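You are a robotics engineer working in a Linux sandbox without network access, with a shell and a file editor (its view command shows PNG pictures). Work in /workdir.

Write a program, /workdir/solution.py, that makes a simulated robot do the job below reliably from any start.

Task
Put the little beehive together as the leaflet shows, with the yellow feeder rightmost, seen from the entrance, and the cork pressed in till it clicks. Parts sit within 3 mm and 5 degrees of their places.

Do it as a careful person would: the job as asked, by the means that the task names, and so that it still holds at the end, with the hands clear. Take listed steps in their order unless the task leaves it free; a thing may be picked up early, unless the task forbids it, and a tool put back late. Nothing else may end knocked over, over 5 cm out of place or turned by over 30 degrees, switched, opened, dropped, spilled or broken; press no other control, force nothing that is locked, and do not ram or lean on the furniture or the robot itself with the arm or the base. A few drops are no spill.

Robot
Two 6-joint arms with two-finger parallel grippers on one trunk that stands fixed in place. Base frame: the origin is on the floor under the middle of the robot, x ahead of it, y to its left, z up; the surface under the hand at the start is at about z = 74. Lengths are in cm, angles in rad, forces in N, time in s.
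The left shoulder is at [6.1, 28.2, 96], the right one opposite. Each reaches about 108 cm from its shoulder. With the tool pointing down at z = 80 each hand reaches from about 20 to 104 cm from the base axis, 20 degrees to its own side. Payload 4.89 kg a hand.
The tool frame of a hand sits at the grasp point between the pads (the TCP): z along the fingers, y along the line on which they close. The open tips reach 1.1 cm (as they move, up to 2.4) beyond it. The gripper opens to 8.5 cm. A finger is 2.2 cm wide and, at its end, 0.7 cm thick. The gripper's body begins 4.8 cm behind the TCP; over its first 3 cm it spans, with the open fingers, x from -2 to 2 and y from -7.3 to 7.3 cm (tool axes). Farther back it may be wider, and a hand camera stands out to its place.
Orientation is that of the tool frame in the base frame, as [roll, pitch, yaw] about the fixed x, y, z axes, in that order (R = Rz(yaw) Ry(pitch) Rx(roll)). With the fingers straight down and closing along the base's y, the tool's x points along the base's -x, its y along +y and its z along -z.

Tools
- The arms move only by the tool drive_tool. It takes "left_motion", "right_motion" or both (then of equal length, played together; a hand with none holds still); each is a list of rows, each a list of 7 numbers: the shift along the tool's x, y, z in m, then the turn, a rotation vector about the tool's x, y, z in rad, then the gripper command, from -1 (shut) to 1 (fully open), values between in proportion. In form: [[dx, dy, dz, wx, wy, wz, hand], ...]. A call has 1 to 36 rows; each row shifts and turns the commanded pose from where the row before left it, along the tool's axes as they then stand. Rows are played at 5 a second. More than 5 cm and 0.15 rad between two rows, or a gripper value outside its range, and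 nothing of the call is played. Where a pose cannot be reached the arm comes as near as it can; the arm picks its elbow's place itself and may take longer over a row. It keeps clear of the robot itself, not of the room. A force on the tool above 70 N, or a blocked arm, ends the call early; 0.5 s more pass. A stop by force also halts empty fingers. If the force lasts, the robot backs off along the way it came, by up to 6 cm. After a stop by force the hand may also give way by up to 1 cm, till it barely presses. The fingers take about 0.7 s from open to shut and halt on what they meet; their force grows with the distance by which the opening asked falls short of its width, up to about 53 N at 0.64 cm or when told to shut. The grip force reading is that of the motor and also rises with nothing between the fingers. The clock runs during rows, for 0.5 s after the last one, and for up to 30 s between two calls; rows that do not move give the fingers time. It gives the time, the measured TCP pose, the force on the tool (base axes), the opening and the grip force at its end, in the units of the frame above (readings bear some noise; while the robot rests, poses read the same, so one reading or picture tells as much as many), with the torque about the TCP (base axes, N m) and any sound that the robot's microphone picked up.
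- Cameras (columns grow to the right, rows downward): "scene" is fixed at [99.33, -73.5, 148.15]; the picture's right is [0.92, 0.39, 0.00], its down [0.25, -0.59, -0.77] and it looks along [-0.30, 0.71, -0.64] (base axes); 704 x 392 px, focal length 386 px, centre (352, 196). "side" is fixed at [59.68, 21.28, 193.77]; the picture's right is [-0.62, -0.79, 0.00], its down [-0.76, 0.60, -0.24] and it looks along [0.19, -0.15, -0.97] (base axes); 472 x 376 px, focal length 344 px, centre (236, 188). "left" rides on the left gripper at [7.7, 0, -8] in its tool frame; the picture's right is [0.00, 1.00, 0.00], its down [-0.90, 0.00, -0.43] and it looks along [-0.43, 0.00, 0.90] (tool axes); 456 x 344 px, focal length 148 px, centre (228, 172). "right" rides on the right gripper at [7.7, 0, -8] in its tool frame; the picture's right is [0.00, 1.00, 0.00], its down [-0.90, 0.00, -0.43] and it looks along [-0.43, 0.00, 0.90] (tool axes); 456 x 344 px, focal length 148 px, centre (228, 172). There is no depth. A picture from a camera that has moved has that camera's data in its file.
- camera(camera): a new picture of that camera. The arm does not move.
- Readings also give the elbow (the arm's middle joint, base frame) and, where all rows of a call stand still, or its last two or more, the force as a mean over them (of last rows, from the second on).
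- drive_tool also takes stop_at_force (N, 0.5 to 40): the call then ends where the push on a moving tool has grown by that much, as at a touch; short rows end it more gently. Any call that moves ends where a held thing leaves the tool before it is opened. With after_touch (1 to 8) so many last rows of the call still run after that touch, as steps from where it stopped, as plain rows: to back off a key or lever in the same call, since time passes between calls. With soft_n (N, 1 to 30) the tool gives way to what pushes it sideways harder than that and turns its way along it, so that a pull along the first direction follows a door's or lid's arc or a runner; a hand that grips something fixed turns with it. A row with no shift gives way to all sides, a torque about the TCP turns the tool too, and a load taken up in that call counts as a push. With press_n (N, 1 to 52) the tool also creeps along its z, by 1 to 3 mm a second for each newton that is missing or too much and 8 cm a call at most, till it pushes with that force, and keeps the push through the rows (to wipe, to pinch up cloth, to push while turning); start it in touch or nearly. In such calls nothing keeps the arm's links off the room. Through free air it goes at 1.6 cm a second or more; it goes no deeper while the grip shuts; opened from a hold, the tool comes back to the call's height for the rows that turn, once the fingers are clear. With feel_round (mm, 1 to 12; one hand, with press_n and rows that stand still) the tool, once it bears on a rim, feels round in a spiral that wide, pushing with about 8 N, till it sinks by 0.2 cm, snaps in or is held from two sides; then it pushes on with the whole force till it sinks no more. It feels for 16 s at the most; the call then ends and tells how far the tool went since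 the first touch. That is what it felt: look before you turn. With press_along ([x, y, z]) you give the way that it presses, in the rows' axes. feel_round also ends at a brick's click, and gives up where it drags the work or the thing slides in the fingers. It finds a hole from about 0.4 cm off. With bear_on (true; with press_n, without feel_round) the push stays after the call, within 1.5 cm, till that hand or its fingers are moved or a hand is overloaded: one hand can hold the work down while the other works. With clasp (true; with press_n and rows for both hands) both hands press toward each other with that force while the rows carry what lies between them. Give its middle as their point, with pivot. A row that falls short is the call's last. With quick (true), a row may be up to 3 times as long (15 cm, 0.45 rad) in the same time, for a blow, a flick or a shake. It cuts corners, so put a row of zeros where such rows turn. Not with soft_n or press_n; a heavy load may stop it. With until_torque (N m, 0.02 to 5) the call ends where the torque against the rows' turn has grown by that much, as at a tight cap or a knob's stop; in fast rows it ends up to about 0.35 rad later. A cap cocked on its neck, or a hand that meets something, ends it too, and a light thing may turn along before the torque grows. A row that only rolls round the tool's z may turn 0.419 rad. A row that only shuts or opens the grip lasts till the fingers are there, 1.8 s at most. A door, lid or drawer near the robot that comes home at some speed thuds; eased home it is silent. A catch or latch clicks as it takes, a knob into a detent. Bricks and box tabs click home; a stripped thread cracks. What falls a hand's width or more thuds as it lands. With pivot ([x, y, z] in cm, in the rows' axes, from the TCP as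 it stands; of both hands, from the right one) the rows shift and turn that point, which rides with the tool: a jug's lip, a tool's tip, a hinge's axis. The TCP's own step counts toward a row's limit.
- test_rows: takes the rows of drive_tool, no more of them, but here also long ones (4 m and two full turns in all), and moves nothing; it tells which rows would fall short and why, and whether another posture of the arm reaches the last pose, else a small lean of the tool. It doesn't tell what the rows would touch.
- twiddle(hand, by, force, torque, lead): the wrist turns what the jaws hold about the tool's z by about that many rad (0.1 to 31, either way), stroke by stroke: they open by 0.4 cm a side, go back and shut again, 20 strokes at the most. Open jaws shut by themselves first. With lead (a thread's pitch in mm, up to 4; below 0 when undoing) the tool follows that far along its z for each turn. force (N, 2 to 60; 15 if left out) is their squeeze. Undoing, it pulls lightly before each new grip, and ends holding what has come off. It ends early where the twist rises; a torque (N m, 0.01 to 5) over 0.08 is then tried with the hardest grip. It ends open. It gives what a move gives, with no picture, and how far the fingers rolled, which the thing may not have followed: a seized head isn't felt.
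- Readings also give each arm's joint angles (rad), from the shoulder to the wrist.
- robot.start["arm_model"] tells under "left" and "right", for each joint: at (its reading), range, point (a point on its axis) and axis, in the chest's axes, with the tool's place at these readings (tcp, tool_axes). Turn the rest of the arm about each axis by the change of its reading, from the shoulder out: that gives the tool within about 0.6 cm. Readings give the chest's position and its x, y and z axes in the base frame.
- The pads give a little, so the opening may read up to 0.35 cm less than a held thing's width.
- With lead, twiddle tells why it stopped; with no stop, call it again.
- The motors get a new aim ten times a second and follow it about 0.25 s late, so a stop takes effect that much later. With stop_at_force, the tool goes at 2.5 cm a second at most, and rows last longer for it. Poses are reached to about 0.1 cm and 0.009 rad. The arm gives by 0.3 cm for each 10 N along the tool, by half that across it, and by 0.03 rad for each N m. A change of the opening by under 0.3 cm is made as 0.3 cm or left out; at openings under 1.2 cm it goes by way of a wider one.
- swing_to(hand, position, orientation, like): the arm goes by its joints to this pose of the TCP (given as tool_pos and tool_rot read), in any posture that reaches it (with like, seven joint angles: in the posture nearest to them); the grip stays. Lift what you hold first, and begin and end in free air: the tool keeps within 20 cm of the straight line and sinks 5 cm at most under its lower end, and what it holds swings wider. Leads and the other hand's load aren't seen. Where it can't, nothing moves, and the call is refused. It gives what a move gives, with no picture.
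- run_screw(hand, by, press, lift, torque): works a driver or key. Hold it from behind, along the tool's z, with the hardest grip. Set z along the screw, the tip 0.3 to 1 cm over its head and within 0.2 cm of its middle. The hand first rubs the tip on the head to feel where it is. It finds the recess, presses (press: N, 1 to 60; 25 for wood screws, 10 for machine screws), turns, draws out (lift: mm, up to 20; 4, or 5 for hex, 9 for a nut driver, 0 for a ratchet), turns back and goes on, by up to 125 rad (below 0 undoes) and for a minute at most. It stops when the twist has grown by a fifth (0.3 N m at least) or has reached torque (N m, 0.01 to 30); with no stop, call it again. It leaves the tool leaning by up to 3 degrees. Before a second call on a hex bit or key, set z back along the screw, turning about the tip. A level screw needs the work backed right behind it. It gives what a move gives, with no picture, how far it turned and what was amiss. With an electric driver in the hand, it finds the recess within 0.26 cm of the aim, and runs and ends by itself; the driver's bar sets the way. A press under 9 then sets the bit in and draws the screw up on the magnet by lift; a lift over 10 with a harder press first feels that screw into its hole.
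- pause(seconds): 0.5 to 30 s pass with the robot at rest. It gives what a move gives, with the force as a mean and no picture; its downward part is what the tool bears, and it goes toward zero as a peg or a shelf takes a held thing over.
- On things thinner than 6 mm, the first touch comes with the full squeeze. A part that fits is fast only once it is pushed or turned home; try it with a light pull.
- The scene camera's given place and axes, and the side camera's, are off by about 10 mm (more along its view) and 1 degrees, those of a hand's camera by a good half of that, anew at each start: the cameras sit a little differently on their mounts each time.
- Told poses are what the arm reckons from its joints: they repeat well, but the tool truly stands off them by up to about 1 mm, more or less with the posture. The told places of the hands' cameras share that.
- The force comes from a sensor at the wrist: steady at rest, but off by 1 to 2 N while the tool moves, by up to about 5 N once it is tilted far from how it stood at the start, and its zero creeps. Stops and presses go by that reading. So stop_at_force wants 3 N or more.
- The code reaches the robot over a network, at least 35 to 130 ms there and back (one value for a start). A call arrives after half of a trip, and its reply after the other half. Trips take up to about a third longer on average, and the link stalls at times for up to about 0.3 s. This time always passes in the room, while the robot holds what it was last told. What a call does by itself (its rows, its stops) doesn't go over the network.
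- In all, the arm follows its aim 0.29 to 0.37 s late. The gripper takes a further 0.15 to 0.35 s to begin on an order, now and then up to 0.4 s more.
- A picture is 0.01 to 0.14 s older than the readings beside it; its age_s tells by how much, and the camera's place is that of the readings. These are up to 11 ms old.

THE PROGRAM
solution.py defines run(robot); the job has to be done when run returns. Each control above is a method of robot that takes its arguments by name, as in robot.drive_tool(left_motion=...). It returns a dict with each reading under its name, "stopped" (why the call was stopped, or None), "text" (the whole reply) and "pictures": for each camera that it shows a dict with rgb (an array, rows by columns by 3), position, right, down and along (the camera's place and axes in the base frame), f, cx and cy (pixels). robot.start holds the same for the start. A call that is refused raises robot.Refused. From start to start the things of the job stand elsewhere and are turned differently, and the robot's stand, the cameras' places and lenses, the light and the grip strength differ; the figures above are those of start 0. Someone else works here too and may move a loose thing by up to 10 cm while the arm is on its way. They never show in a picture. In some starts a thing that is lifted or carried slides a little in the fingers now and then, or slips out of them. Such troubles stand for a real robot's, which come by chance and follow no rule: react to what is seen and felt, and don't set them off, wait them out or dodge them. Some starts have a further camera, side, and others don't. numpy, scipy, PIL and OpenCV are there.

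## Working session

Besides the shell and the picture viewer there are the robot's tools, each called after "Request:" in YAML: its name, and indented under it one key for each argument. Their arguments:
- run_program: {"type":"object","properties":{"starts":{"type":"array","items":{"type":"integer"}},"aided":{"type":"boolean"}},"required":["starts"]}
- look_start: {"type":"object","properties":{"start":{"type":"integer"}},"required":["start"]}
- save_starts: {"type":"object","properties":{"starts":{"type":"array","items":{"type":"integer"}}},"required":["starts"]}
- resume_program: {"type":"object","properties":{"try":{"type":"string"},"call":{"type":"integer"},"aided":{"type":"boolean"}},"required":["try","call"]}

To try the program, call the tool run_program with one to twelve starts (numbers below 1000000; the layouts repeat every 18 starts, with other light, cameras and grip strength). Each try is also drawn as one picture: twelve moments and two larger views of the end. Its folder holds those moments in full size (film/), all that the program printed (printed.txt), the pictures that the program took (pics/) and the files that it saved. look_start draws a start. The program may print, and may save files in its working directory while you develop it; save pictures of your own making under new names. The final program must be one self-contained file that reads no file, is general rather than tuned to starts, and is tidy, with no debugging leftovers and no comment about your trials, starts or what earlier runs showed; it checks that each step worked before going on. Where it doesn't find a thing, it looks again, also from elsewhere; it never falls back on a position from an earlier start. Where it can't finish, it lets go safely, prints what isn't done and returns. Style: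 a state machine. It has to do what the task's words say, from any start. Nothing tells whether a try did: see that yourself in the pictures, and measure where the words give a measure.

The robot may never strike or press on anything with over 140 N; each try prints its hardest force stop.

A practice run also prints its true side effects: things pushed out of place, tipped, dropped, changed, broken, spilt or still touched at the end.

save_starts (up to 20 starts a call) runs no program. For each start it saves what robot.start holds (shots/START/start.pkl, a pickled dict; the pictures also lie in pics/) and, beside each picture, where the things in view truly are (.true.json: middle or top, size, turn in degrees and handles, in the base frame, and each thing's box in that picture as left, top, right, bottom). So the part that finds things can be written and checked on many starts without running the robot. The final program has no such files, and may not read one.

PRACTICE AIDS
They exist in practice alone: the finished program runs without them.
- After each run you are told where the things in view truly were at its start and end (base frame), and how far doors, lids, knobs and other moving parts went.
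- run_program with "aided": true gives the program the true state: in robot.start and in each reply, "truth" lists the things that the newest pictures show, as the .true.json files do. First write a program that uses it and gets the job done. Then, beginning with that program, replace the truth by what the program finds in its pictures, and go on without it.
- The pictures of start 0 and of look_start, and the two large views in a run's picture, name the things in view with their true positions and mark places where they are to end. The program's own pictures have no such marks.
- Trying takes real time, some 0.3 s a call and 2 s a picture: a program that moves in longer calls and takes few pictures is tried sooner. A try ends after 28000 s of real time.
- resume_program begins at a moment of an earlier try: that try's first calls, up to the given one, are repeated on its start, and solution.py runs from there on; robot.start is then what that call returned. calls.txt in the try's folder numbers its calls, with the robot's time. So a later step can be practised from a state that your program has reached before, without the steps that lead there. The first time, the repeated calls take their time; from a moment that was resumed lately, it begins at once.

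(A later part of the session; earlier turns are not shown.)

```bash
cd /workdir && cat src/j_*.py dev/debug.py
```

```text
# -------------------------------------------------------------------------------- state machine

TOUR = ((72, 8, 0.0), (88, 8, 0.2), (88, 56, 0.2), (72, 56, 0.0))    # x, y and lean of the left hand's viewpoints
SURE_SCORE, FAIR_SCORE = 0.95, 0.8    # of a sighting; large things are hard to mistake and need less
GOOD_MATCH, LEAST_MATCH = 0.55, 0.35
LEAST_EXTENT = 150      # pixels of edges
MOST_ATTEMPTS = 12      # at one step
SEAT_FORCE, CORK_FORCE = 5.0, 52.0
NUDGES = 0.14 * np.array([(0, 0), (1, 0), (-1, 0), (0, 1), (0, -1), (2, 0), (-2, 0), (1, 1), (-1, -1), (1, -1),
                          (-1, 1), (0, 2), (0, -2), (3, 0), (-3, 0)])     # along and across a part that won't go in


class State(enum.Enum):
    SURVEY = enum.auto()        # look over the table and find the parts
    SEARCH = enum.auto()        # look again, from elsewhere, for what is missing
    CHOOSE = enum.auto()        # choose the next part, hand, grasp and goal
    APPROACH = enum.auto()      # go over the part and see where it stands now
    GRASP = enum.auto()
    CARRY = enum.auto()
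    SEAT = enum.auto()          # lower the part into its place in the hive
    SET_DOWN = enum.auto()      # lower it onto the table
    PRESS = enum.auto()         # push the cork home
    CHECK = enum.auto()         # see whether the part sits where it should
    RECOVER = enum.auto()       # take stock after trouble
    FINISH = enum.auto()
    DONE = enum.auto()


def levelled(thing):
    """The thing's pose, set upright on its support if it is nearly so, and the leeway for fitting it from there."""
    height = thing.pose[2, 3] - TABLE_HEIGHT
    level = min(thing.kind.levels, key=lambda each: abs(each - height))
    if abs(level - height) > 0.7 or tilt_of(thing.pose) > 0.08:
        return thing.pose, (0.2, 0.2, 0.1, 0.02, 0.02, 0.03)
    return upright(*thing.pose[:2, 3], TABLE_HEIGHT + level, yaw_of(thing.pose)), (0.3, 0.3, 0.08, 0.005, 0.005, 0.04)


def needed_score(kind):
    return (SURE_SCORE + FAIR_SCORE) / 2 if kind in TIERS else SURE_SCORE if kind.pinches else FAIR_SCORE


def misfit(thing, goal):
    """How far the thing's middle is off its goal sideways, and by how much it stands proud where it is highest."""
    off = thing.points - carried(goal, thing.kind.model.points)
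    return np.linalg.norm(off[:, :2].mean(axis=0)), off[:, 2].max()


class Builder:
    """Builds the hive.  Each state is a method that returns the next state."""

    def __init__(self, robot):
        self.hands = [Hand(robot, name) for name in HANDS]
        self.scene = Scene()
        self.planner = Planner([hand.arm for hand in self.hands], self.scene)
        self.site = None        # where the hive is to stand
        self.plan = None
        self.attempts = 0       # since the hive last grew
        self.problem = None

    def run(self):
        state = State.SURVEY
        while state is not State.DONE:
            try:
                state = getattr(self, state.name.lower())()
            except (Trouble, self.hands[0].robot.Refused) as trouble:
                self.problem, self.attempts = str(trouble), self.attempts + 1
                state = State.DONE if state is State.FINISH else State.RECOVER

    @property
    def hand(self):
        return self.hands[self.plan.side]

    @property
    def goal(self):
        return self.plan.goal if self.plan.place is None else self.scene.floor.pose @ self.plan.place

    @property
    def skyline(self):
        return Skyline(self.scene.without(*(hand.held for hand in self.hands)))

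    def sought(self):
        return [kind for kind, count in INVENTORY.items() if len(self.scene.all(kind)) < count]

    def missing(self):
        return [kind for kind in self.sought() if kind.pinches]

    def take_turn(self, hand):
        """Sends the other hand out of this one's way."""
        for other in self.hands:
            if other is not hand and apart(other.pose, other.rest)[0] > 2:
                other.travel(other.rest, self.skyline)

    # ---- seeing

    def relocate(self, members, views, guess, tight):
        """Fits things that move as one, each with its place in the first one's frame; False if they aren't seen.

        Where they aren't near the guess, somebody may have moved them: they are then sought round about.
        A hive that is hidden from these views is taken to stand where it stood.
        """
        lead = members[0][0]
        group = [(thing.kind.model, place) for thing, place in members
                 if place[2, 3] + thing.kind.model.high[2] > lead.kind.model.high[2] - 9]
        others = self.scene.solids(*(thing for thing, _ in members), *(hand.held for hand in self.hands))
        wide = (0.8, 0.8, *tight[2:5], 0.1)
        found = track(views, group, guess, others, tight, (wide, 0.1))
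        if lead.place is not None and found.extent < LEAST_EXTENT:
            return True
        if found.match < GOOD_MATCH:
            x, y, z = guess[:3, 3]
            kind = lead.kind if lead.place is None else dataclasses.replace(lead.kind, levels=(z - TABLE_HEIGHT,))
            twins = [twin.solid for twin in self.scene.all(lead.kind) if twin is not lead]
            for _, pose in self.scene.sightings(views, kind, (x - 14, x + 14, y - 14, y + 14), 1, others)[:2]:
                pose = min(alike_poses(kind, pose), key=lambda each: apart(each, guess)[1])
                other = fit(views, group, pose, others, wide, (5, 2))
                if other.match > max(found.match + 0.1, GOOD_MATCH) and not crowds(kind, other.pose, twins):
                    found = other
        paint = paint_match(views, lead.kind.model, found.pose, others) + 0.2 * (len(members) > 1)
        if found.match < LEAST_MATCH or found.match + paint < 0.7:
            return False
        for thing, place in members:
            thing.pose = found.pose @ place
        return True

    def locate(self, thing, views):
        """Updates a loose thing's pose from close views; False if they don't show it."""
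        for rack in self.scene.all(RACK_OF.get(thing.kind)):
            frames = self.scene.racked(rack)
            if thing in dict(frames) and self.relocate([(rack, np.eye(4))] + frames, views, *levelled(rack)):
                return self.relocate([(thing, np.eye(4))], views, thing.pose, (0.05, 0.05, 0.05, 0.005, 0.01, 0.01))
        return self.relocate([(thing, np.eye(4))], views, *levelled(thing))

    def locate_hive(self, views, give=0.1):
        """Updates the hive's pose, which may be off by about give, from close views; False if they don't show it."""
        floor = self.scene.floor
        hive = sorted(self.scene.hive, key=lambda thing: (thing.kind not in TIERS, -thing.place[2, 3]))
        height = np.clip(floor.pose[2, 3], TABLE_HEIGHT - 0.15, TABLE_HEIGHT + 0.15)
        guess = upright(*floor.pose[:2, 3], height, yaw_of(floor.pose)) @ hive[0].place
        members = [(thing, inverse(hive[0].place) @ thing.place) for thing in hive]
        seen = self.relocate(members, views, guess, (give, give, give / 3, 0.001, 0.001, give / 10))
        if apart(guess, hive[0].pose)[0] > 2 and len(hive) == 1:
            self.site = floor.place = None
            raise Trouble("the floor has been moved")
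        return seen

    def look_holding(self):
        """Takes a picture, and sees in it whether the part is still in the fingers and has slid down."""
        hand, thing, view = self.hand, self.hand.held, self.hand.look()
        give = (0.1, 0.1, 0.1, 0.01, 0.01, 0.01) if thing.kind in TIERS else (0.02, 0.02, 0.03, 0.002, 0.002, 0.003)
        group, others = [(thing.kind.model, np.eye(4))], self.scene.solids(thing)
        firm = fit([view], group, thing.pose, others, give, (3, 2))
        slid = fit([view], group, raised(thing.pose, -0.5), others, (*give[:2], 0.6, *give[3:]), (12, 5, 2))
        sunk = thing.pose[2, 3] - slid.pose[2, 3]
        if sunk > 0.27 and slid.match > max(firm.match + 0.08, LEAST_MATCH):
            thing.pose = raised(thing.pose, -sunk)
            hand.hold = inverse(hand.pose) @ thing.pose
        elif max(firm.match, slid.match) < LEAST_MATCH:
            raise Trouble(f"the {thing.kind.name} isn't seen in the fingers")
        view.carrying = [thing.solid]
        return view

    def line_up(self, give=0.1):
        return self.locate_hive([self.look_holding()], give)

    def go_beside(self, pose, things):
        """Brings the hand to a place beside this pose from which it has a good view of the things' top."""
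        points = np.vstack([thing.points for thing in things])
        points = points[points[:, 2] > points[:, 2].max() - 3]
        solids = [thing.solid for thing in {*self.scene.hive, *things}]
        self.hand.travel(self.hand.vantage(pose, points, self.skyline, solids), self.skyline)

    # ---- states

    def survey(self):
        views = []
        for hand, offset in zip(self.hands, (0, -64)):
            hand.set_opening(FULL_OPENING)
            pictures = [hand.picture()]
            self.take_turn(hand)
            for x, y, lean in TOUR if offset == 0 else TOUR[::-1]:
                hand.follow([tool_down(x, y + offset, TABLE_HEIGHT + 26.5, 0, lean)], step=4.5)
                pictures.append(hand.picture())
            hand.mount_error = mount_error(pictures)[0]
            hand.gain = light_gain([hand.view_of(picture, FULL_OPENING) for picture in pictures])
            views += [hand.view_of(picture, FULL_OPENING) for picture in pictures]
        for kind, count in INVENTORY.items():
            self.scene.discover(views, kind, count, needed_score(kind))
        return State.SEARCH if self.missing() else State.CHOOSE

    def search(self):
        x, y = self.plan.thing.pose[:2, 3] if self.plan else (80, 0)
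        spots = [(x - 10, y), (x - 4, y + 12), (x - 4, y - 12)]
        spots += [(x, y) for y in (50, 30, 10, -10, -30, -50) for x in (68, 90)]
        views = []
        for number, (x, y) in enumerate(spots):
            hand = self.hands[int(y < 0)]
            poses = np.array([tool_down(x - back, y, TABLE_HEIGHT + 22, 0, 0.25) for back in range(0, 40, 4)])
            poses[:, 2, 3] += self.skyline.lacking(hand.arm, hand.body, poses)
            self.take_turn(hand)
            with contextlib.suppress(Trouble):
                hand.travel(poses[np.argmin(hand.arm.strain(poses))], self.skyline)
            hand.set_opening(FULL_OPENING)
            views.append(hand.look())
            for kind in self.sought() if number % 3 == 2 else ():
                self.scene.discover(views, kind, INVENTORY[kind], needed_score(kind) if number < len(spots) - 1 else FAIR_SCORE)
            if not self.missing():
                return State.CHOOSE
        self.problem = "not found: " + ", ".join(kind.name for kind in self.missing())
        return State.FINISH

    def choose(self):
        if len(self.scene.hive) > len(STEPS) or self.attempts > MOST_ATTEMPTS:
            return State.FINISH
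        if self.site is None:
            self.scene.surface = Skyline.covered(np.vstack([thing.points for thing in self.scene.things]))
            self.site = self.planner.site()
        floor = self.scene.floor
        if floor.place is None and same_place(FLOOR, floor.pose, self.site, 1.5):
            floor.place = np.eye(4)
        plan = self.planner.next_move(self.site)
        if plan is None:
            self.problem = "no grasp and no way were found for the next part"
            return State.FINISH
        self.plan, self.attempts = plan, self.attempts + 1
        return State.APPROACH

    def approach(self):
        hand, thing, planned = self.hand, self.plan.thing, self.plan.thing.pose
        self.take_turn(hand)
        hand.travel(raised(thing.pose @ self.plan.taking, 3), self.skyline)
        hand.set_opening(self.plan.opening)
        if not self.locate(thing, [hand.look()]):
            self.scene.things.remove(thing)
            return State.SEARCH
        return State.GRASP if same_place(thing.kind, planned, thing.pose, 1.0) else State.CHOOSE

    def grasp(self):
        hand, plan, thing = self.hand, self.plan, self.plan.thing
        above, aim = hand.pose, thing.pose @ plan.taking
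        hand.follow([raised(aim, above[2, 3] - aim[2, 3])])
        touched = hand.feel(aim, force=4) and hand.pose[2, 3] > aim[2, 3] + 0.3
        if touched or not self.locate(thing, [hand.look()]) or apart(aim, thing.pose @ plan.taking)[0] > 0.7:
            raise Trouble(f"the {thing.kind.name} wasn't between the fingers")
        if apart(hand.pose, thing.pose @ plan.taking)[0] > 0.2:
            hand.feel(thing.pose @ plan.taking, force=4)
        off = inverse(hand.pose) @ thing.pose @ plan.taking
        hand.set_opening(0)
        if abs(hand.width - plan.pinch.width + 0.1) > 0.35:
            raise Trouble(f"the fingers didn't shut on the {thing.kind.name}")
        hand.take(thing, shift(off[0, 3], 0, off[2, 3]) @ turn(y=rotation_vector(off)[1]) @ inverse(plan.grasp))
        if thing.kind is CORK and plan.place is not None and misfit(thing, self.goal)[0] < 0.5:
            return State.PRESS
        hand.rise(self.skyline)
        self.look_holding()
        return State.CARRY

    def carry(self):
        hand = self.hand
        if self.plan.place is not None:
            self.go_beside(self.goal @ inverse(hand.hold), self.scene.hive)
            if not self.line_up(give=0.3):
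                raise Trouble("the hive isn't seen where it stood")
        hand.travel(self.goal @ inverse(hand.hold), self.skyline)
        return State.SET_DOWN if self.plan.place is None else State.PRESS if hand.held.kind is CORK else State.SEAT

    def lower(self, height, nudge=(0, 0)):
        """Brings the held part over its goal, and down to this height over it or to a touch."""
        hand = self.hand
        aim = self.goal @ shift(*nudge) @ inverse(hand.hold)
        hand.feel(raised(aim, hand.pose[2, 3] - aim[2, 3]), SEAT_FORCE)
        slow = max(height, 1.0)
        if (hand.pose[2, 3] < aim[2, 3] + slow + 0.3 or not hand.feel(raised(aim, slow), SEAT_FORCE)) and height < slow:
            hand.feel(raised(aim, height), SEAT_FORCE, step=0.2)

    def release(self):
        self.hand.let_go(self.plan.release)
        self.hand.feel(raised(self.hand.pose, 3), force=8)

    def seat(self):
        hand, thing = self.hand, self.plan.thing
        self.line_up()
        if thing.kind in RACK_OF:
            self.lower(2.8)
            self.line_up()
        around = list(NUDGES[:, ::-1] if thing.kind in RACK_OF else NUDGES)
        nudges, lowest, allowed = around.copy(), np.inf, 0.7 if thing.kind in RACK_OF else 0.33
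        while nudges:
            nudge = nudges.pop(0)
            self.lower(-0.5, nudge)
            self.line_up()
            proud = thing.pose[2, 3] - self.goal[2, 3]
            if proud < allowed:
                self.release()
                return State.CHECK
            if proud < lowest - 0.5:
                nudges, lowest = [nudge + each for each in around[1:]], proud
            allowed += 0.015
            hand.feel(raised(hand.pose, 0.9), force=14)
            self.line_up()
        raise Trouble(f"the {thing.kind.name} doesn't go into its place")

    def set_down(self):
        hand, thing = self.hand, self.plan.thing
        self.look_holding()
        self.lower(-0.5)
        if misfit(thing, self.goal)[1] > 1.2:
            raise Trouble(f"something is in the way of the {thing.kind.name}")
        self.release()
        if not self.locate(thing, [hand.look()]):
            self.scene.things.remove(thing)
        return State.SEARCH if self.missing() else State.CHOOSE

    def press(self):
        hand = self.hand
        self.line_up()
        self.lower(-0.5)
        hand.push_down(CORK_FORCE)
        if not hand.clicked:
            hand.push_down(CORK_FORCE, feel_round=4)
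        self.release()
        if not hand.clicked:
            hand.set_opening(0)
            hand.feel(self.goal @ self.plan.grasp, force=4, step=0.3)
            hand.push_down(CORK_FORCE)
            self.release()
        return State.CHECK

    def check(self):
        hand, thing = self.hand, self.plan.thing
        thing.pose, views = self.goal, [hand.look()]
        self.go_beside(raised(hand.pose, 2), [thing])
        views.append(hand.look())
        self.locate_hive(views)
        found = track(views, [(thing.kind.model, np.eye(4))], self.goal, self.scene.solids(thing),
                      (0.08, 0.08, 0.04, 0.004, 0.004, 0.01), ((0.6, 0.6, 1.0, 0.08, 0.08, 0.06), 0.18))
        thing.pose = found.pose
        aside, proud = misfit(thing, self.goal)
        if thing.kind is CORK and hand.clicked or found.match > LEAST_MATCH and aside < 0.5 and proud < 0.4:
            thing.pose, thing.place, self.attempts = self.goal, self.plan.place, 0
        return State.CHOOSE

    def recover(self):
        if self.plan is None or self.attempts > MOST_ATTEMPTS:
            return State.FINISH
        hand, thing = self.hand, self.plan.thing
        self.planner.failed.append((thing, self.plan.number))
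        if hand.held and hand.width > 0.6:
            hand.rise(self.skyline)
            self.plan = self.planner.put_down(self.plan, self.scene.floor.pose if self.site is None else self.site) or self.plan
            return State.CARRY
        if hand.held:
            self.scene.things.remove(thing)
        hand.let_go(self.plan.opening)
        hand.rise(self.skyline)
        return State.SEARCH if self.missing() else State.CHOOSE

    def finish(self):
        left = [kind.name for kind, _ in STEPS[max(len(self.scene.hive) - 1, 0):]]
        print(f"Not done ({self.problem}): {', '.join(left)}" if left else "The hive is built.")
        for hand in self.hands:
            if hand.held:
                hand.feel(raised(hand.pose, TABLE_HEIGHT - 0.5 - hand.held.points[:, 2].min()), SEAT_FORCE)
                hand.let_go(self.plan.release)
            hand.rise(self.skyline)
            hand.travel(hand.rest, self.skyline)
        return State.DONE


def run(robot):
    Builder(robot).run()


# ================= DEBUG
import pickle as _pk, time as _tm
np.set_printoptions(precision=2, suppress=True, linewidth=200)
_B = []; _LOG = []; _TRUTH = [None]; _N = [0]; _T0 = _tm.time(); _F = []
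_NAMES = {'hive floor':FLOOR,'entrance block':BLOCK,'deep hive box':DEEP_BOX,'deep frame':DEEP_FRAME,'frame feeder':FEEDER,'queen excluder':EXCLUDER,'shallow hive box':SHALLOW_BOX,'shallow frame':SHALLOW_FRAME,'inner cover':COVER,'cork bung':CORK,'hive roof':ROOF}
def _say(*a):
    if not _F: _F.append(open('trace.txt', 'w'))
    print(*a, file=_F[0], flush=True)
def _six(T): return np.r_[T[:3, 3], np.degrees(rotation_vector(T))]
def _err(kind, pose):
    c = carried(pose, kind.model.middle)
    T = [t for t in _TRUTH[0] or [] if _NAMES.get(t['name']) is kind]
    if not T: return ''
    t = min(T, key=lambda t: np.linalg.norm(t['centre'] - c))
    return f"err {c - t['centre']} yaw {np.degrees(wrapped(yaw_of(pose) - np.radians(t['yaw']), np.pi)):.1f} tilt {np.degrees(tilt_of(pose)):.1f}/{t['tilt']}"
class _Spy:
    def __init__(s, robot): s.r = robot; s.start = robot.start; s.Refused = robot.Refused
    def __getattr__(s, name):
        def call(**kw):
            r = getattr(s.r, name)(**kw); _N[0] += 1
            if name == 'camera': _TRUTH[0] = r.get('truth'); return r
            for h in HANDS:
                if h + '_motion' in kw:
                    extra = [l for l in r['text'].split('\n') if not l.startswith(('left_', 'right_', 'chest', 'time_s', 'left joints', 'right joints', 'truth'))]
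                    extra = [l.replace('the force on the tool changed by as much as was asked; the commanded pose now lies on the row\'s line, as far along as the tool got', 'TOUCH') for l in extra]
                    _say(f"    #{_N[0]} t{r['time_s']:.0f} {h[0]} rows {len(kw[h + '_motion'])}", {k: v for k, v in kw.items() if 'motion' not in k} or '', r[h + '_tool_pos'], 'w', r[h + '_width'], 'F', r[h + '_wrist_force'], 'T', r[h + '_torque'], *extra)
            return r
        return call
_fit = fit
def fit(views, group, guess, others, leeway, reaches=(8, 3)):
    f = _fit(views, group, guess, others, leeway, reaches)
    if reaches != (8, 3):
        _say(f"      fit #{_N[0]} n{len(views)} match {f.match:.2f} {reaches[0]} moved {_six(inverse(guess) @ f.pose)}")
        names = {id(k.model): k.name for k in INVENTORY}; names[id(TABLE[0])] = 'table'
        pack = lambda L: [(names[id(m)], p) for m, p in L]
        _LOG.append(dict(n=_N[0], views=[(v.n, v.pose, v.opening, v.hand, v.mount, pack(v.carrying)) for v in views], group=pack(group), guess=guess, others=pack(others), leeway=leeway, reaches=reaches, pose=f.pose, match=f.match, truth=_TRUTH[0]))
    return f
_misfit = misfit; _M = [None]
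def misfit(thing, goal):
    r = _misfit(thing, goal); _M[0] = f"aside {r[0]:.2f} proud {r[1]:.2f}"; _say('      misfit', _M[0]); return r
_view_of = Hand.view_of
def _vo(self, picture, opening):
    v = _view_of(self, picture, opening); v.n, v.opening, v.hand, v.mount = _N[0], opening, self.name, self.mount_error; return v
Hand.view_of = _vo
def _wrap(name, after=None):
    f = getattr(Builder, name)
    def g(self, *a, **k):
        if after is None: _say(f"{name.upper()} #{_N[0]} real {_tm.time() - _T0:.0f}")
        try: r = f(self, *a, **k)
        except Exception as e:
            if after is None: _say('  TROUBLE', repr(e)); print(f'#{_N[0]}', name, 'TROUBLE', repr(e)[:150])
            raise
        if after: after(self, r, *a)
        elif name == 'choose' and r is State.APPROACH:
            p = self.plan; _say(f"== {p.thing.kind.name} at {_six(p.thing.pose)} {HANDS[p.side]} lean {np.degrees(tilt_of(p.grasp @ turn(y=np.pi))):.0f} cant {np.degrees(apart(p.grasp, p.taking)[1]):.0f} {p.pinch} open {p.opening}/{p.release} cost {p.cost:.1f} -> {'hive' if p.place is not None else 'table'} {_six(p.goal)} attempt {self.attempts}")
        elif name == 'check':
            ok = self.plan.thing.place is not None
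            _say('  CHECKED', self.plan.thing.kind.name, f"m {_LOG[-2]['match']:.2f} {_LOG[-1]['match']:.2f}", _M[0], 'OK' if ok else 'BAD', _err(self.plan.thing.kind, self.plan.thing.pose))
            if not ok: print(f'#{_N[0]}', 'check BAD', self.plan.thing.kind.name, _M[0])
        elif name == 'survey':
            for t in self.scene.things: _say('  ', t.kind.name, _six(t.pose))
        _pk.dump(_LOG, open('fits.pkl', 'wb')) if name in ('finish', 'recover') else None
        return r
    setattr(Builder, name, g)
for _s in State:
    if _s is not State.DONE: _wrap(_s.name.lower())
_wrap('locate', lambda s, r, t, v: _say('      locate', t.kind.name, r, _err(t.kind, t.pose)))
_wrap('look_holding', lambda s, r: _say('      hold', _six(s.hand.hold @ s.plan.grasp), _err(s.hand.held.kind, s.hand.held.pose)))
_wrap('locate_hive', lambda s, r, *a: _say('      hive', _six(s.scene.floor.pose), [_err(t.kind, t.pose) for t in sorted(s.scene.hive, key=lambda t: t.points[:, 2].max())][-1]))
_wrap('lower', lambda s, r, *a: _say('      lower', *a, f'-> {(s.hand.held.pose - s.goal)[2, 3]:.2f}'))
def run(robot):
    try: Builder(_Spy(robot)).run()
    finally: _pk.dump(_LOG, open('fits.pkl', 'wb'))
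    print('calls', _N[0], 'real', round(_tm.time() - _T0))
```

```bash
cd /workdir && cat dev/ed.py dev/test_cork.py dev/mk.sh dev/fl.py dev/drift.py dev/sv.py; cat build.sh tr.sh; ls runs | tail -20
```

```text
def sub(f,a,b):
    f='/workdir/'+f; s=open(f).read(); assert s.count(a)==1,(f,s.count(a),a); open(f,'w').write(s.replace(a,b))
def between(f,a,b,new):
    """replace from the start of a up to (not including) b"""
    f='/workdir/'+f; s=open(f).read(); assert s.count(a)==1,(f,s.count(a),a); i=s.index(a); j=s.index(b,i+1); open(f,'w').write(s[:i]+new+s[j:])

def run(robot):
    np.set_printoptions(precision=2, suppress=True, linewidth=200)
    class H(Hand):
        def __init__(s, robot, name):
            s.robot, s.name, s.reading = robot, name, robot.start
            s.opening = 0; s.held = None; s.clicked = False
        def play(s, steps, **o):
            try: r = Hand.play(s, steps, **o)
            except Trouble as e: r = True; print('T', e)
            extra = [l[:350] for l in s.reading['text'].split('\n') if not l.startswith(('left_', 'right_', 'chest', 'time_s', 'left joints', 'right joints', 'truth'))]
            print(round(s.reading['time_s']), {k: v for k, v in o.items() if k != 'press_along'}, s.read('tool_pos'), 'F', s.read('wrist_force'), 'T', s.read('torque'), *extra)
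            return r
    hand = H(robot, min(HANDS, key=lambda h: robot.start[h + '_width'] if robot.start[h + '_tool_pos'][0] > 60 else 99))
    def show():
        T = robot.camera(camera=hand.name)['truth']
        print('   ', [(t['name'], np.round(t['centre'], 2).tolist(), t['tilt']) for t in T if t['name'] in ('cork bung', 'inner cover')])
    show()
    #BODY
#!/bin/bash
# mk.sh template bodyfile : test solution
cd /workdir; cat src/[a-i]_*.py > solution.py; python - "$1" >> solution.py <<P
import sys
print(open(sys.argv[1]).read().replace('    #BODY', '''$2'''))
P
python -c "import solution"; rm -rf __pycache__
"""load fits of a debug run"""
import sys, pickle, json, glob, numpy as np, cv2
sys.path.insert(0,'/workdir')
import importlib.util, os
os.system('cd /workdir && cat src/[a-z]_*.py > /tmp/S.py')
sys.path.insert(0,'/tmp')
import S
from S import *
from PIL import Image
np.set_printoptions(precision=2, suppress=True, linewidth=200)
KINDS={k.name:k for k in INVENTORY}
MODELS={k.name:k.model for k in INVENTORY}; MODELS['table']=TABLE[0]
NAMES = {'hive floor':FLOOR,'entrance block':BLOCK,'deep hive box':DEEP_BOX,'deep frame':DEEP_FRAME,'frame feeder':FEEDER,'queen excluder':EXCLUDER,'shallow hive box':SHALLOW_BOX,'shallow frame':SHALLOW_FRAME,'inner cover':COVER,'cork bung':CORK,'hive roof':ROOF}
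def unpack(L): return [(MODELS[n],p) for n,p in L]
def picture(run,n,hand):
    f=f'/workdir/runs/{run}/pics/{n:03d}_{hand}'
    d=json.load(open(f+'.json')); d['rgb']=np.array(Image.open(f+'.png').convert('RGB')); return d
@functools.cache
def index(run,hand):
    fs=sorted(glob.glob(f'/workdir/runs/{run}/pics/*_{hand}.json'))
    return [int(os.path.basename(f).split('_')[0]) for f in fs], np.array([camera_pose(json.load(open(f))) for f in fs])
def view(run,v):
    n,pose,opening,hand,mount,carrying=v
    ns,P=index(run,hand)
    d=np.abs(P-pose@inverse(mount)).max(axis=(1,2))
    p=picture(run,ns[int(d.argmin())],hand)
    w=View(p,pose,clear_of_gripper(p,CAMERA_MOUNT@mount,opening),calib(run,hand)[1]); w.carrying=unpack(carrying); w.n=n; w.raw=p['rgb']; w.mount=mount; w.opening=opening; w.hand=hand
    return w
def fits(run): return pickle.load(open(f'/workdir/runs/{run}/fits.pkl','rb'))
def six(T): return np.r_[T[:3, 3], np.degrees(rotation_vector(T))]
def truth_of(kind,pose,truth):
    c = carried(pose, kind.model.middle)
    T = [t for t in truth or [] if NAMES.get(t['name']) is kind]
    return min(T, key=lambda t: np.linalg.norm(t['centre'] - c)) if T else None
def true_pose(kind,pose,truth):
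    t=truth_of(kind,pose,truth)
    yaw=yaw_of(pose)+wrapped(np.radians(t['yaw'])-yaw_of(pose),np.pi)
    return upright(*t['centre'],yaw)@shift(*-kind.model.middle)
def draw(v,sets,others,scale=4,pad=25,box=None):
    """sets: list of (group,pose,colour)"""
    im=cv2.resize(v.raw,None,fx=scale,fy=scale,interpolation=cv2.INTER_CUBIC); P=[]
    for group,pose,col in sets:
        m=edge_marks(v,group,pose,others)
        for p,w in zip(m.pixels,m.weights):
            q=((p+0.5)*scale-0.5); cv2.circle(im,(int(q[0]*16),int(q[1]*16)),16,col,-1,cv2.LINE_AA,4)
        P.append(m.pixels)
    P=np.vstack(P)
    a=np.maximum(P.min(0)-pad,0).astype(int)*scale; b=(P.max(0)+pad).astype(int)*scale
    if box: a=np.array(box[:2])*scale; b=np.array(box[2:])*scale
    return im[a[1]:b[1],a[0]:b[0]]
def side(ims,f):
    H=max(i.shape[0] for i in ims)
    Image.fromarray(np.hstack([np.pad(i,((0,H-i.shape[0]),(0,4),(0,0))) for i in ims])).save(f)
@functools.cache
def calib(run,hand):
    f=f'/workdir/runs/{run}/calib_{hand}.pkl'
    ns,_=index(run,hand); ns=[n for n in ns if n>0][:5]
    pics=[picture(run,n,hand) for n in ns]
    if not os.path.exists(f): pickle.dump(mount_error(pics)[0],open(f,'wb'))
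    m=pickle.load(open(f,'rb'))
    return m,light_gain([View(p,camera_pose(p)@m,clear_of_gripper(p,CAMERA_MOUNT@m,8.5)) for p in pics]),pics
def survey_views(run):
    views=[]
    for hand in HANDS:
        m,g,pics=calib(run,hand)
        for p in pics:
            v=View(p,camera_pose(p)@m,clear_of_gripper(p,CAMERA_MOUNT@m,8.5),g); v.raw=p['rgb']; views.append(v)
    return views
def survey_things(run):
    import re
    T=[]
    for l in open(f'/workdir/runs/{run}/trace.txt'):
        if l.startswith(('CHOOSE','SEARCH')): break
        m=re.match(r'   ([a-z ]+) \[(.*)\]',l)
        if m:
            v=np.array(m[2].split(),float); T.append(Thing(KINDS[m[1]],shift(*v[:3])@turn(*np.radians(v[3:]))))
    return T
def start_truth(run):
    s=int(run.split('start')[1])
    T=json.load(open(glob.glob(f'/workdir/shots/{s%18}/pics/*scene*.true.json')[0]))
    return T if isinstance(T,list) else T.get('things',T)
def holds(run):
    """sequences of look_holding fits, one list per grasp: (kind, pinch, lean, [fit...], hive errs)"""
    import re
    F=fits(run); by={}
    for f in F: by.setdefault(f['n'],[]).append(f)
    seqs=[]; n=0
    for l in open(f'/workdir/runs/{run}/trace.txt'):
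        m=re.search(r'#(\d+)',l)
        if m: n=int(m[1])
        m=re.match(r'== (.*) at .* lean (\d+) .*Pinch\(x=([-\d.]+), y=([-\d.]+), bottom=([\d.]+), heading=(?:np.float64\()?([\d.]+)',l)
        if m: cur=dict(kind=KINDS[m[1]],lean=int(m[2]),pinch=[float(m[k]) for k in (3,4,5,6)],looks=[]); seqs.append(cur)
        if l.startswith('      hold'): cur['looks'].append(dict(f=by[n][0],hive=None,n=n))
        if l.startswith('      hive') and cur['looks'] and cur['looks'][-1]['n']==n and 'err' in l:
            cur['looks'][-1]['hive']=np.array(re.search(r'err \[(.*?)\]',l)[1].split(),float)
    return [s for s in seqs if s['looks']]
from fl import *
import re
order=['hive floor','deep hive box','queen excluder','shallow hive box','inner cover','hive roof']
for run in sys.argv[1:]:
    F=fits(run); marks=[]; n=0
    for l in open(f'/workdir/runs/{run}/trace.txt'):
        m=re.search(r'#(\d+)',l)
        if m: n=int(m[1])
        m=re.match(r'  CHECKED (.*?) m ',l)
        if m: marks.append((n,m[1]))
    last={}; out=[]; k=0
    for n,name in marks:
        while k<len(F) and F[k]['n']<=n:
            for t in F[k]['truth'] or []:
                c=np.array(t['centre'][:2],float)
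                if t['name']=='hive floor':
                    a=np.radians(t['yaw']); c=c+1.5*np.array([-np.sin(a),np.cos(a)])
                last[t['name']]=c
            k+=1
        if name in ('deep box','queen excluder','shallow box','inner cover','cork','roof'):
            upto={'deep box':1,'queen excluder':2,'shallow box':3,'inner cover':4,'cork':4,'roof':5}[name]
            out.append(name[:4]+' '+' '.join('%d,%d'%tuple(np.rint(10*(last[o]-last[order[0]]))) for o in order[1:upto+1]))
    print(run[-2:],' | '.join(out))
"""sv.py run n[,n..] [scale] [box]: show views with the fitted models"""
from fl import *
run=sys.argv[1]; ns=[int(x) for x in sys.argv[2].split(',')]; sc=int(sys.argv[3]) if len(sys.argv)>3 else 2
box=[int(x) for x in sys.argv[4].split(',')] if len(sys.argv)>4 else [60,20,400,344]
F=fits(run); ims=[]
for n in ns:
    fs=[f for f in F if f['n']==n]
    best={}
    for f in fs:
        k=tuple(g[0] for g in f['group'])
        if k not in best or f['match']>best[k]['match']+0.1: best[k]=f
    im=None
    for f,col in zip(best.values(),[(255,0,255),(0,255,255),(255,255,0)]):
        v=view(run,f['views'][-1])
        if im is None: im=cv2.resize(v.raw,None,fx=sc,fy=sc,interpolation=cv2.INTER_CUBIC)
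        print(n,[g[0] for g in f['group']],round(float(f['match']),2))
        if not os.environ.get('RAW'):
          for p in edge_marks(v,unpack(f['group']),f['pose'],unpack(f['others'])).pixels:
            q=((p+0.5)*sc-0.5); cv2.circle(im,(int(q[0]*16),int(q[1]*16)),12,col,-1,cv2.LINE_AA,4)
    ims.append(im[box[1]*sc:box[3]*sc,box[0]*sc:box[2]*sc])
side(ims,'/tmp/a.png')
#!/bin/sh
cd /workdir; cat src/[a-z]_*.py > solution.py
[ "$1" = final ] || cat dev/debug.py >> solution.py
python3 -c "import solution" && rm -rf __pycache__ && wc -l solution.py
#!/bin/bash
# tr.sh run from to [all]: part of a trace by call number
awk -v a=$2 -v b=$3 '{ if (match($0, /#[0-9]+/)) n=substr($0,RSTART+1,RLENGTH-1)+0; if (n>=a && n<=b) print }' runs/$1/trace.txt | { [ "$4" = fit ] && cat || grep -v 'fit #'; } | { [ -n "$4" ] && cat || grep -v '^    #'; } | sed -e 's/  */ /g' -e "s/{'stop_at_force': \([0-9.]*\)}/sf\1/" -e 's/stopped in row [0-9]* ([a-z]* hand)://' -e 's/Pinch(\(.*\), heading=\(....\)[0-9]*, width.*drawback=[0-9.]*)/\1 h\2/' | cut -c1-170
013_start51
013_start52
013_start53
013_start54
013_start55
013_start56
013_start57
013_start58
013_start59
014_start57
015_start58
016_start56
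017_start48
018_start57
019_start58
020_start57
021_start58
022_start48
023_start58
024_start58
```

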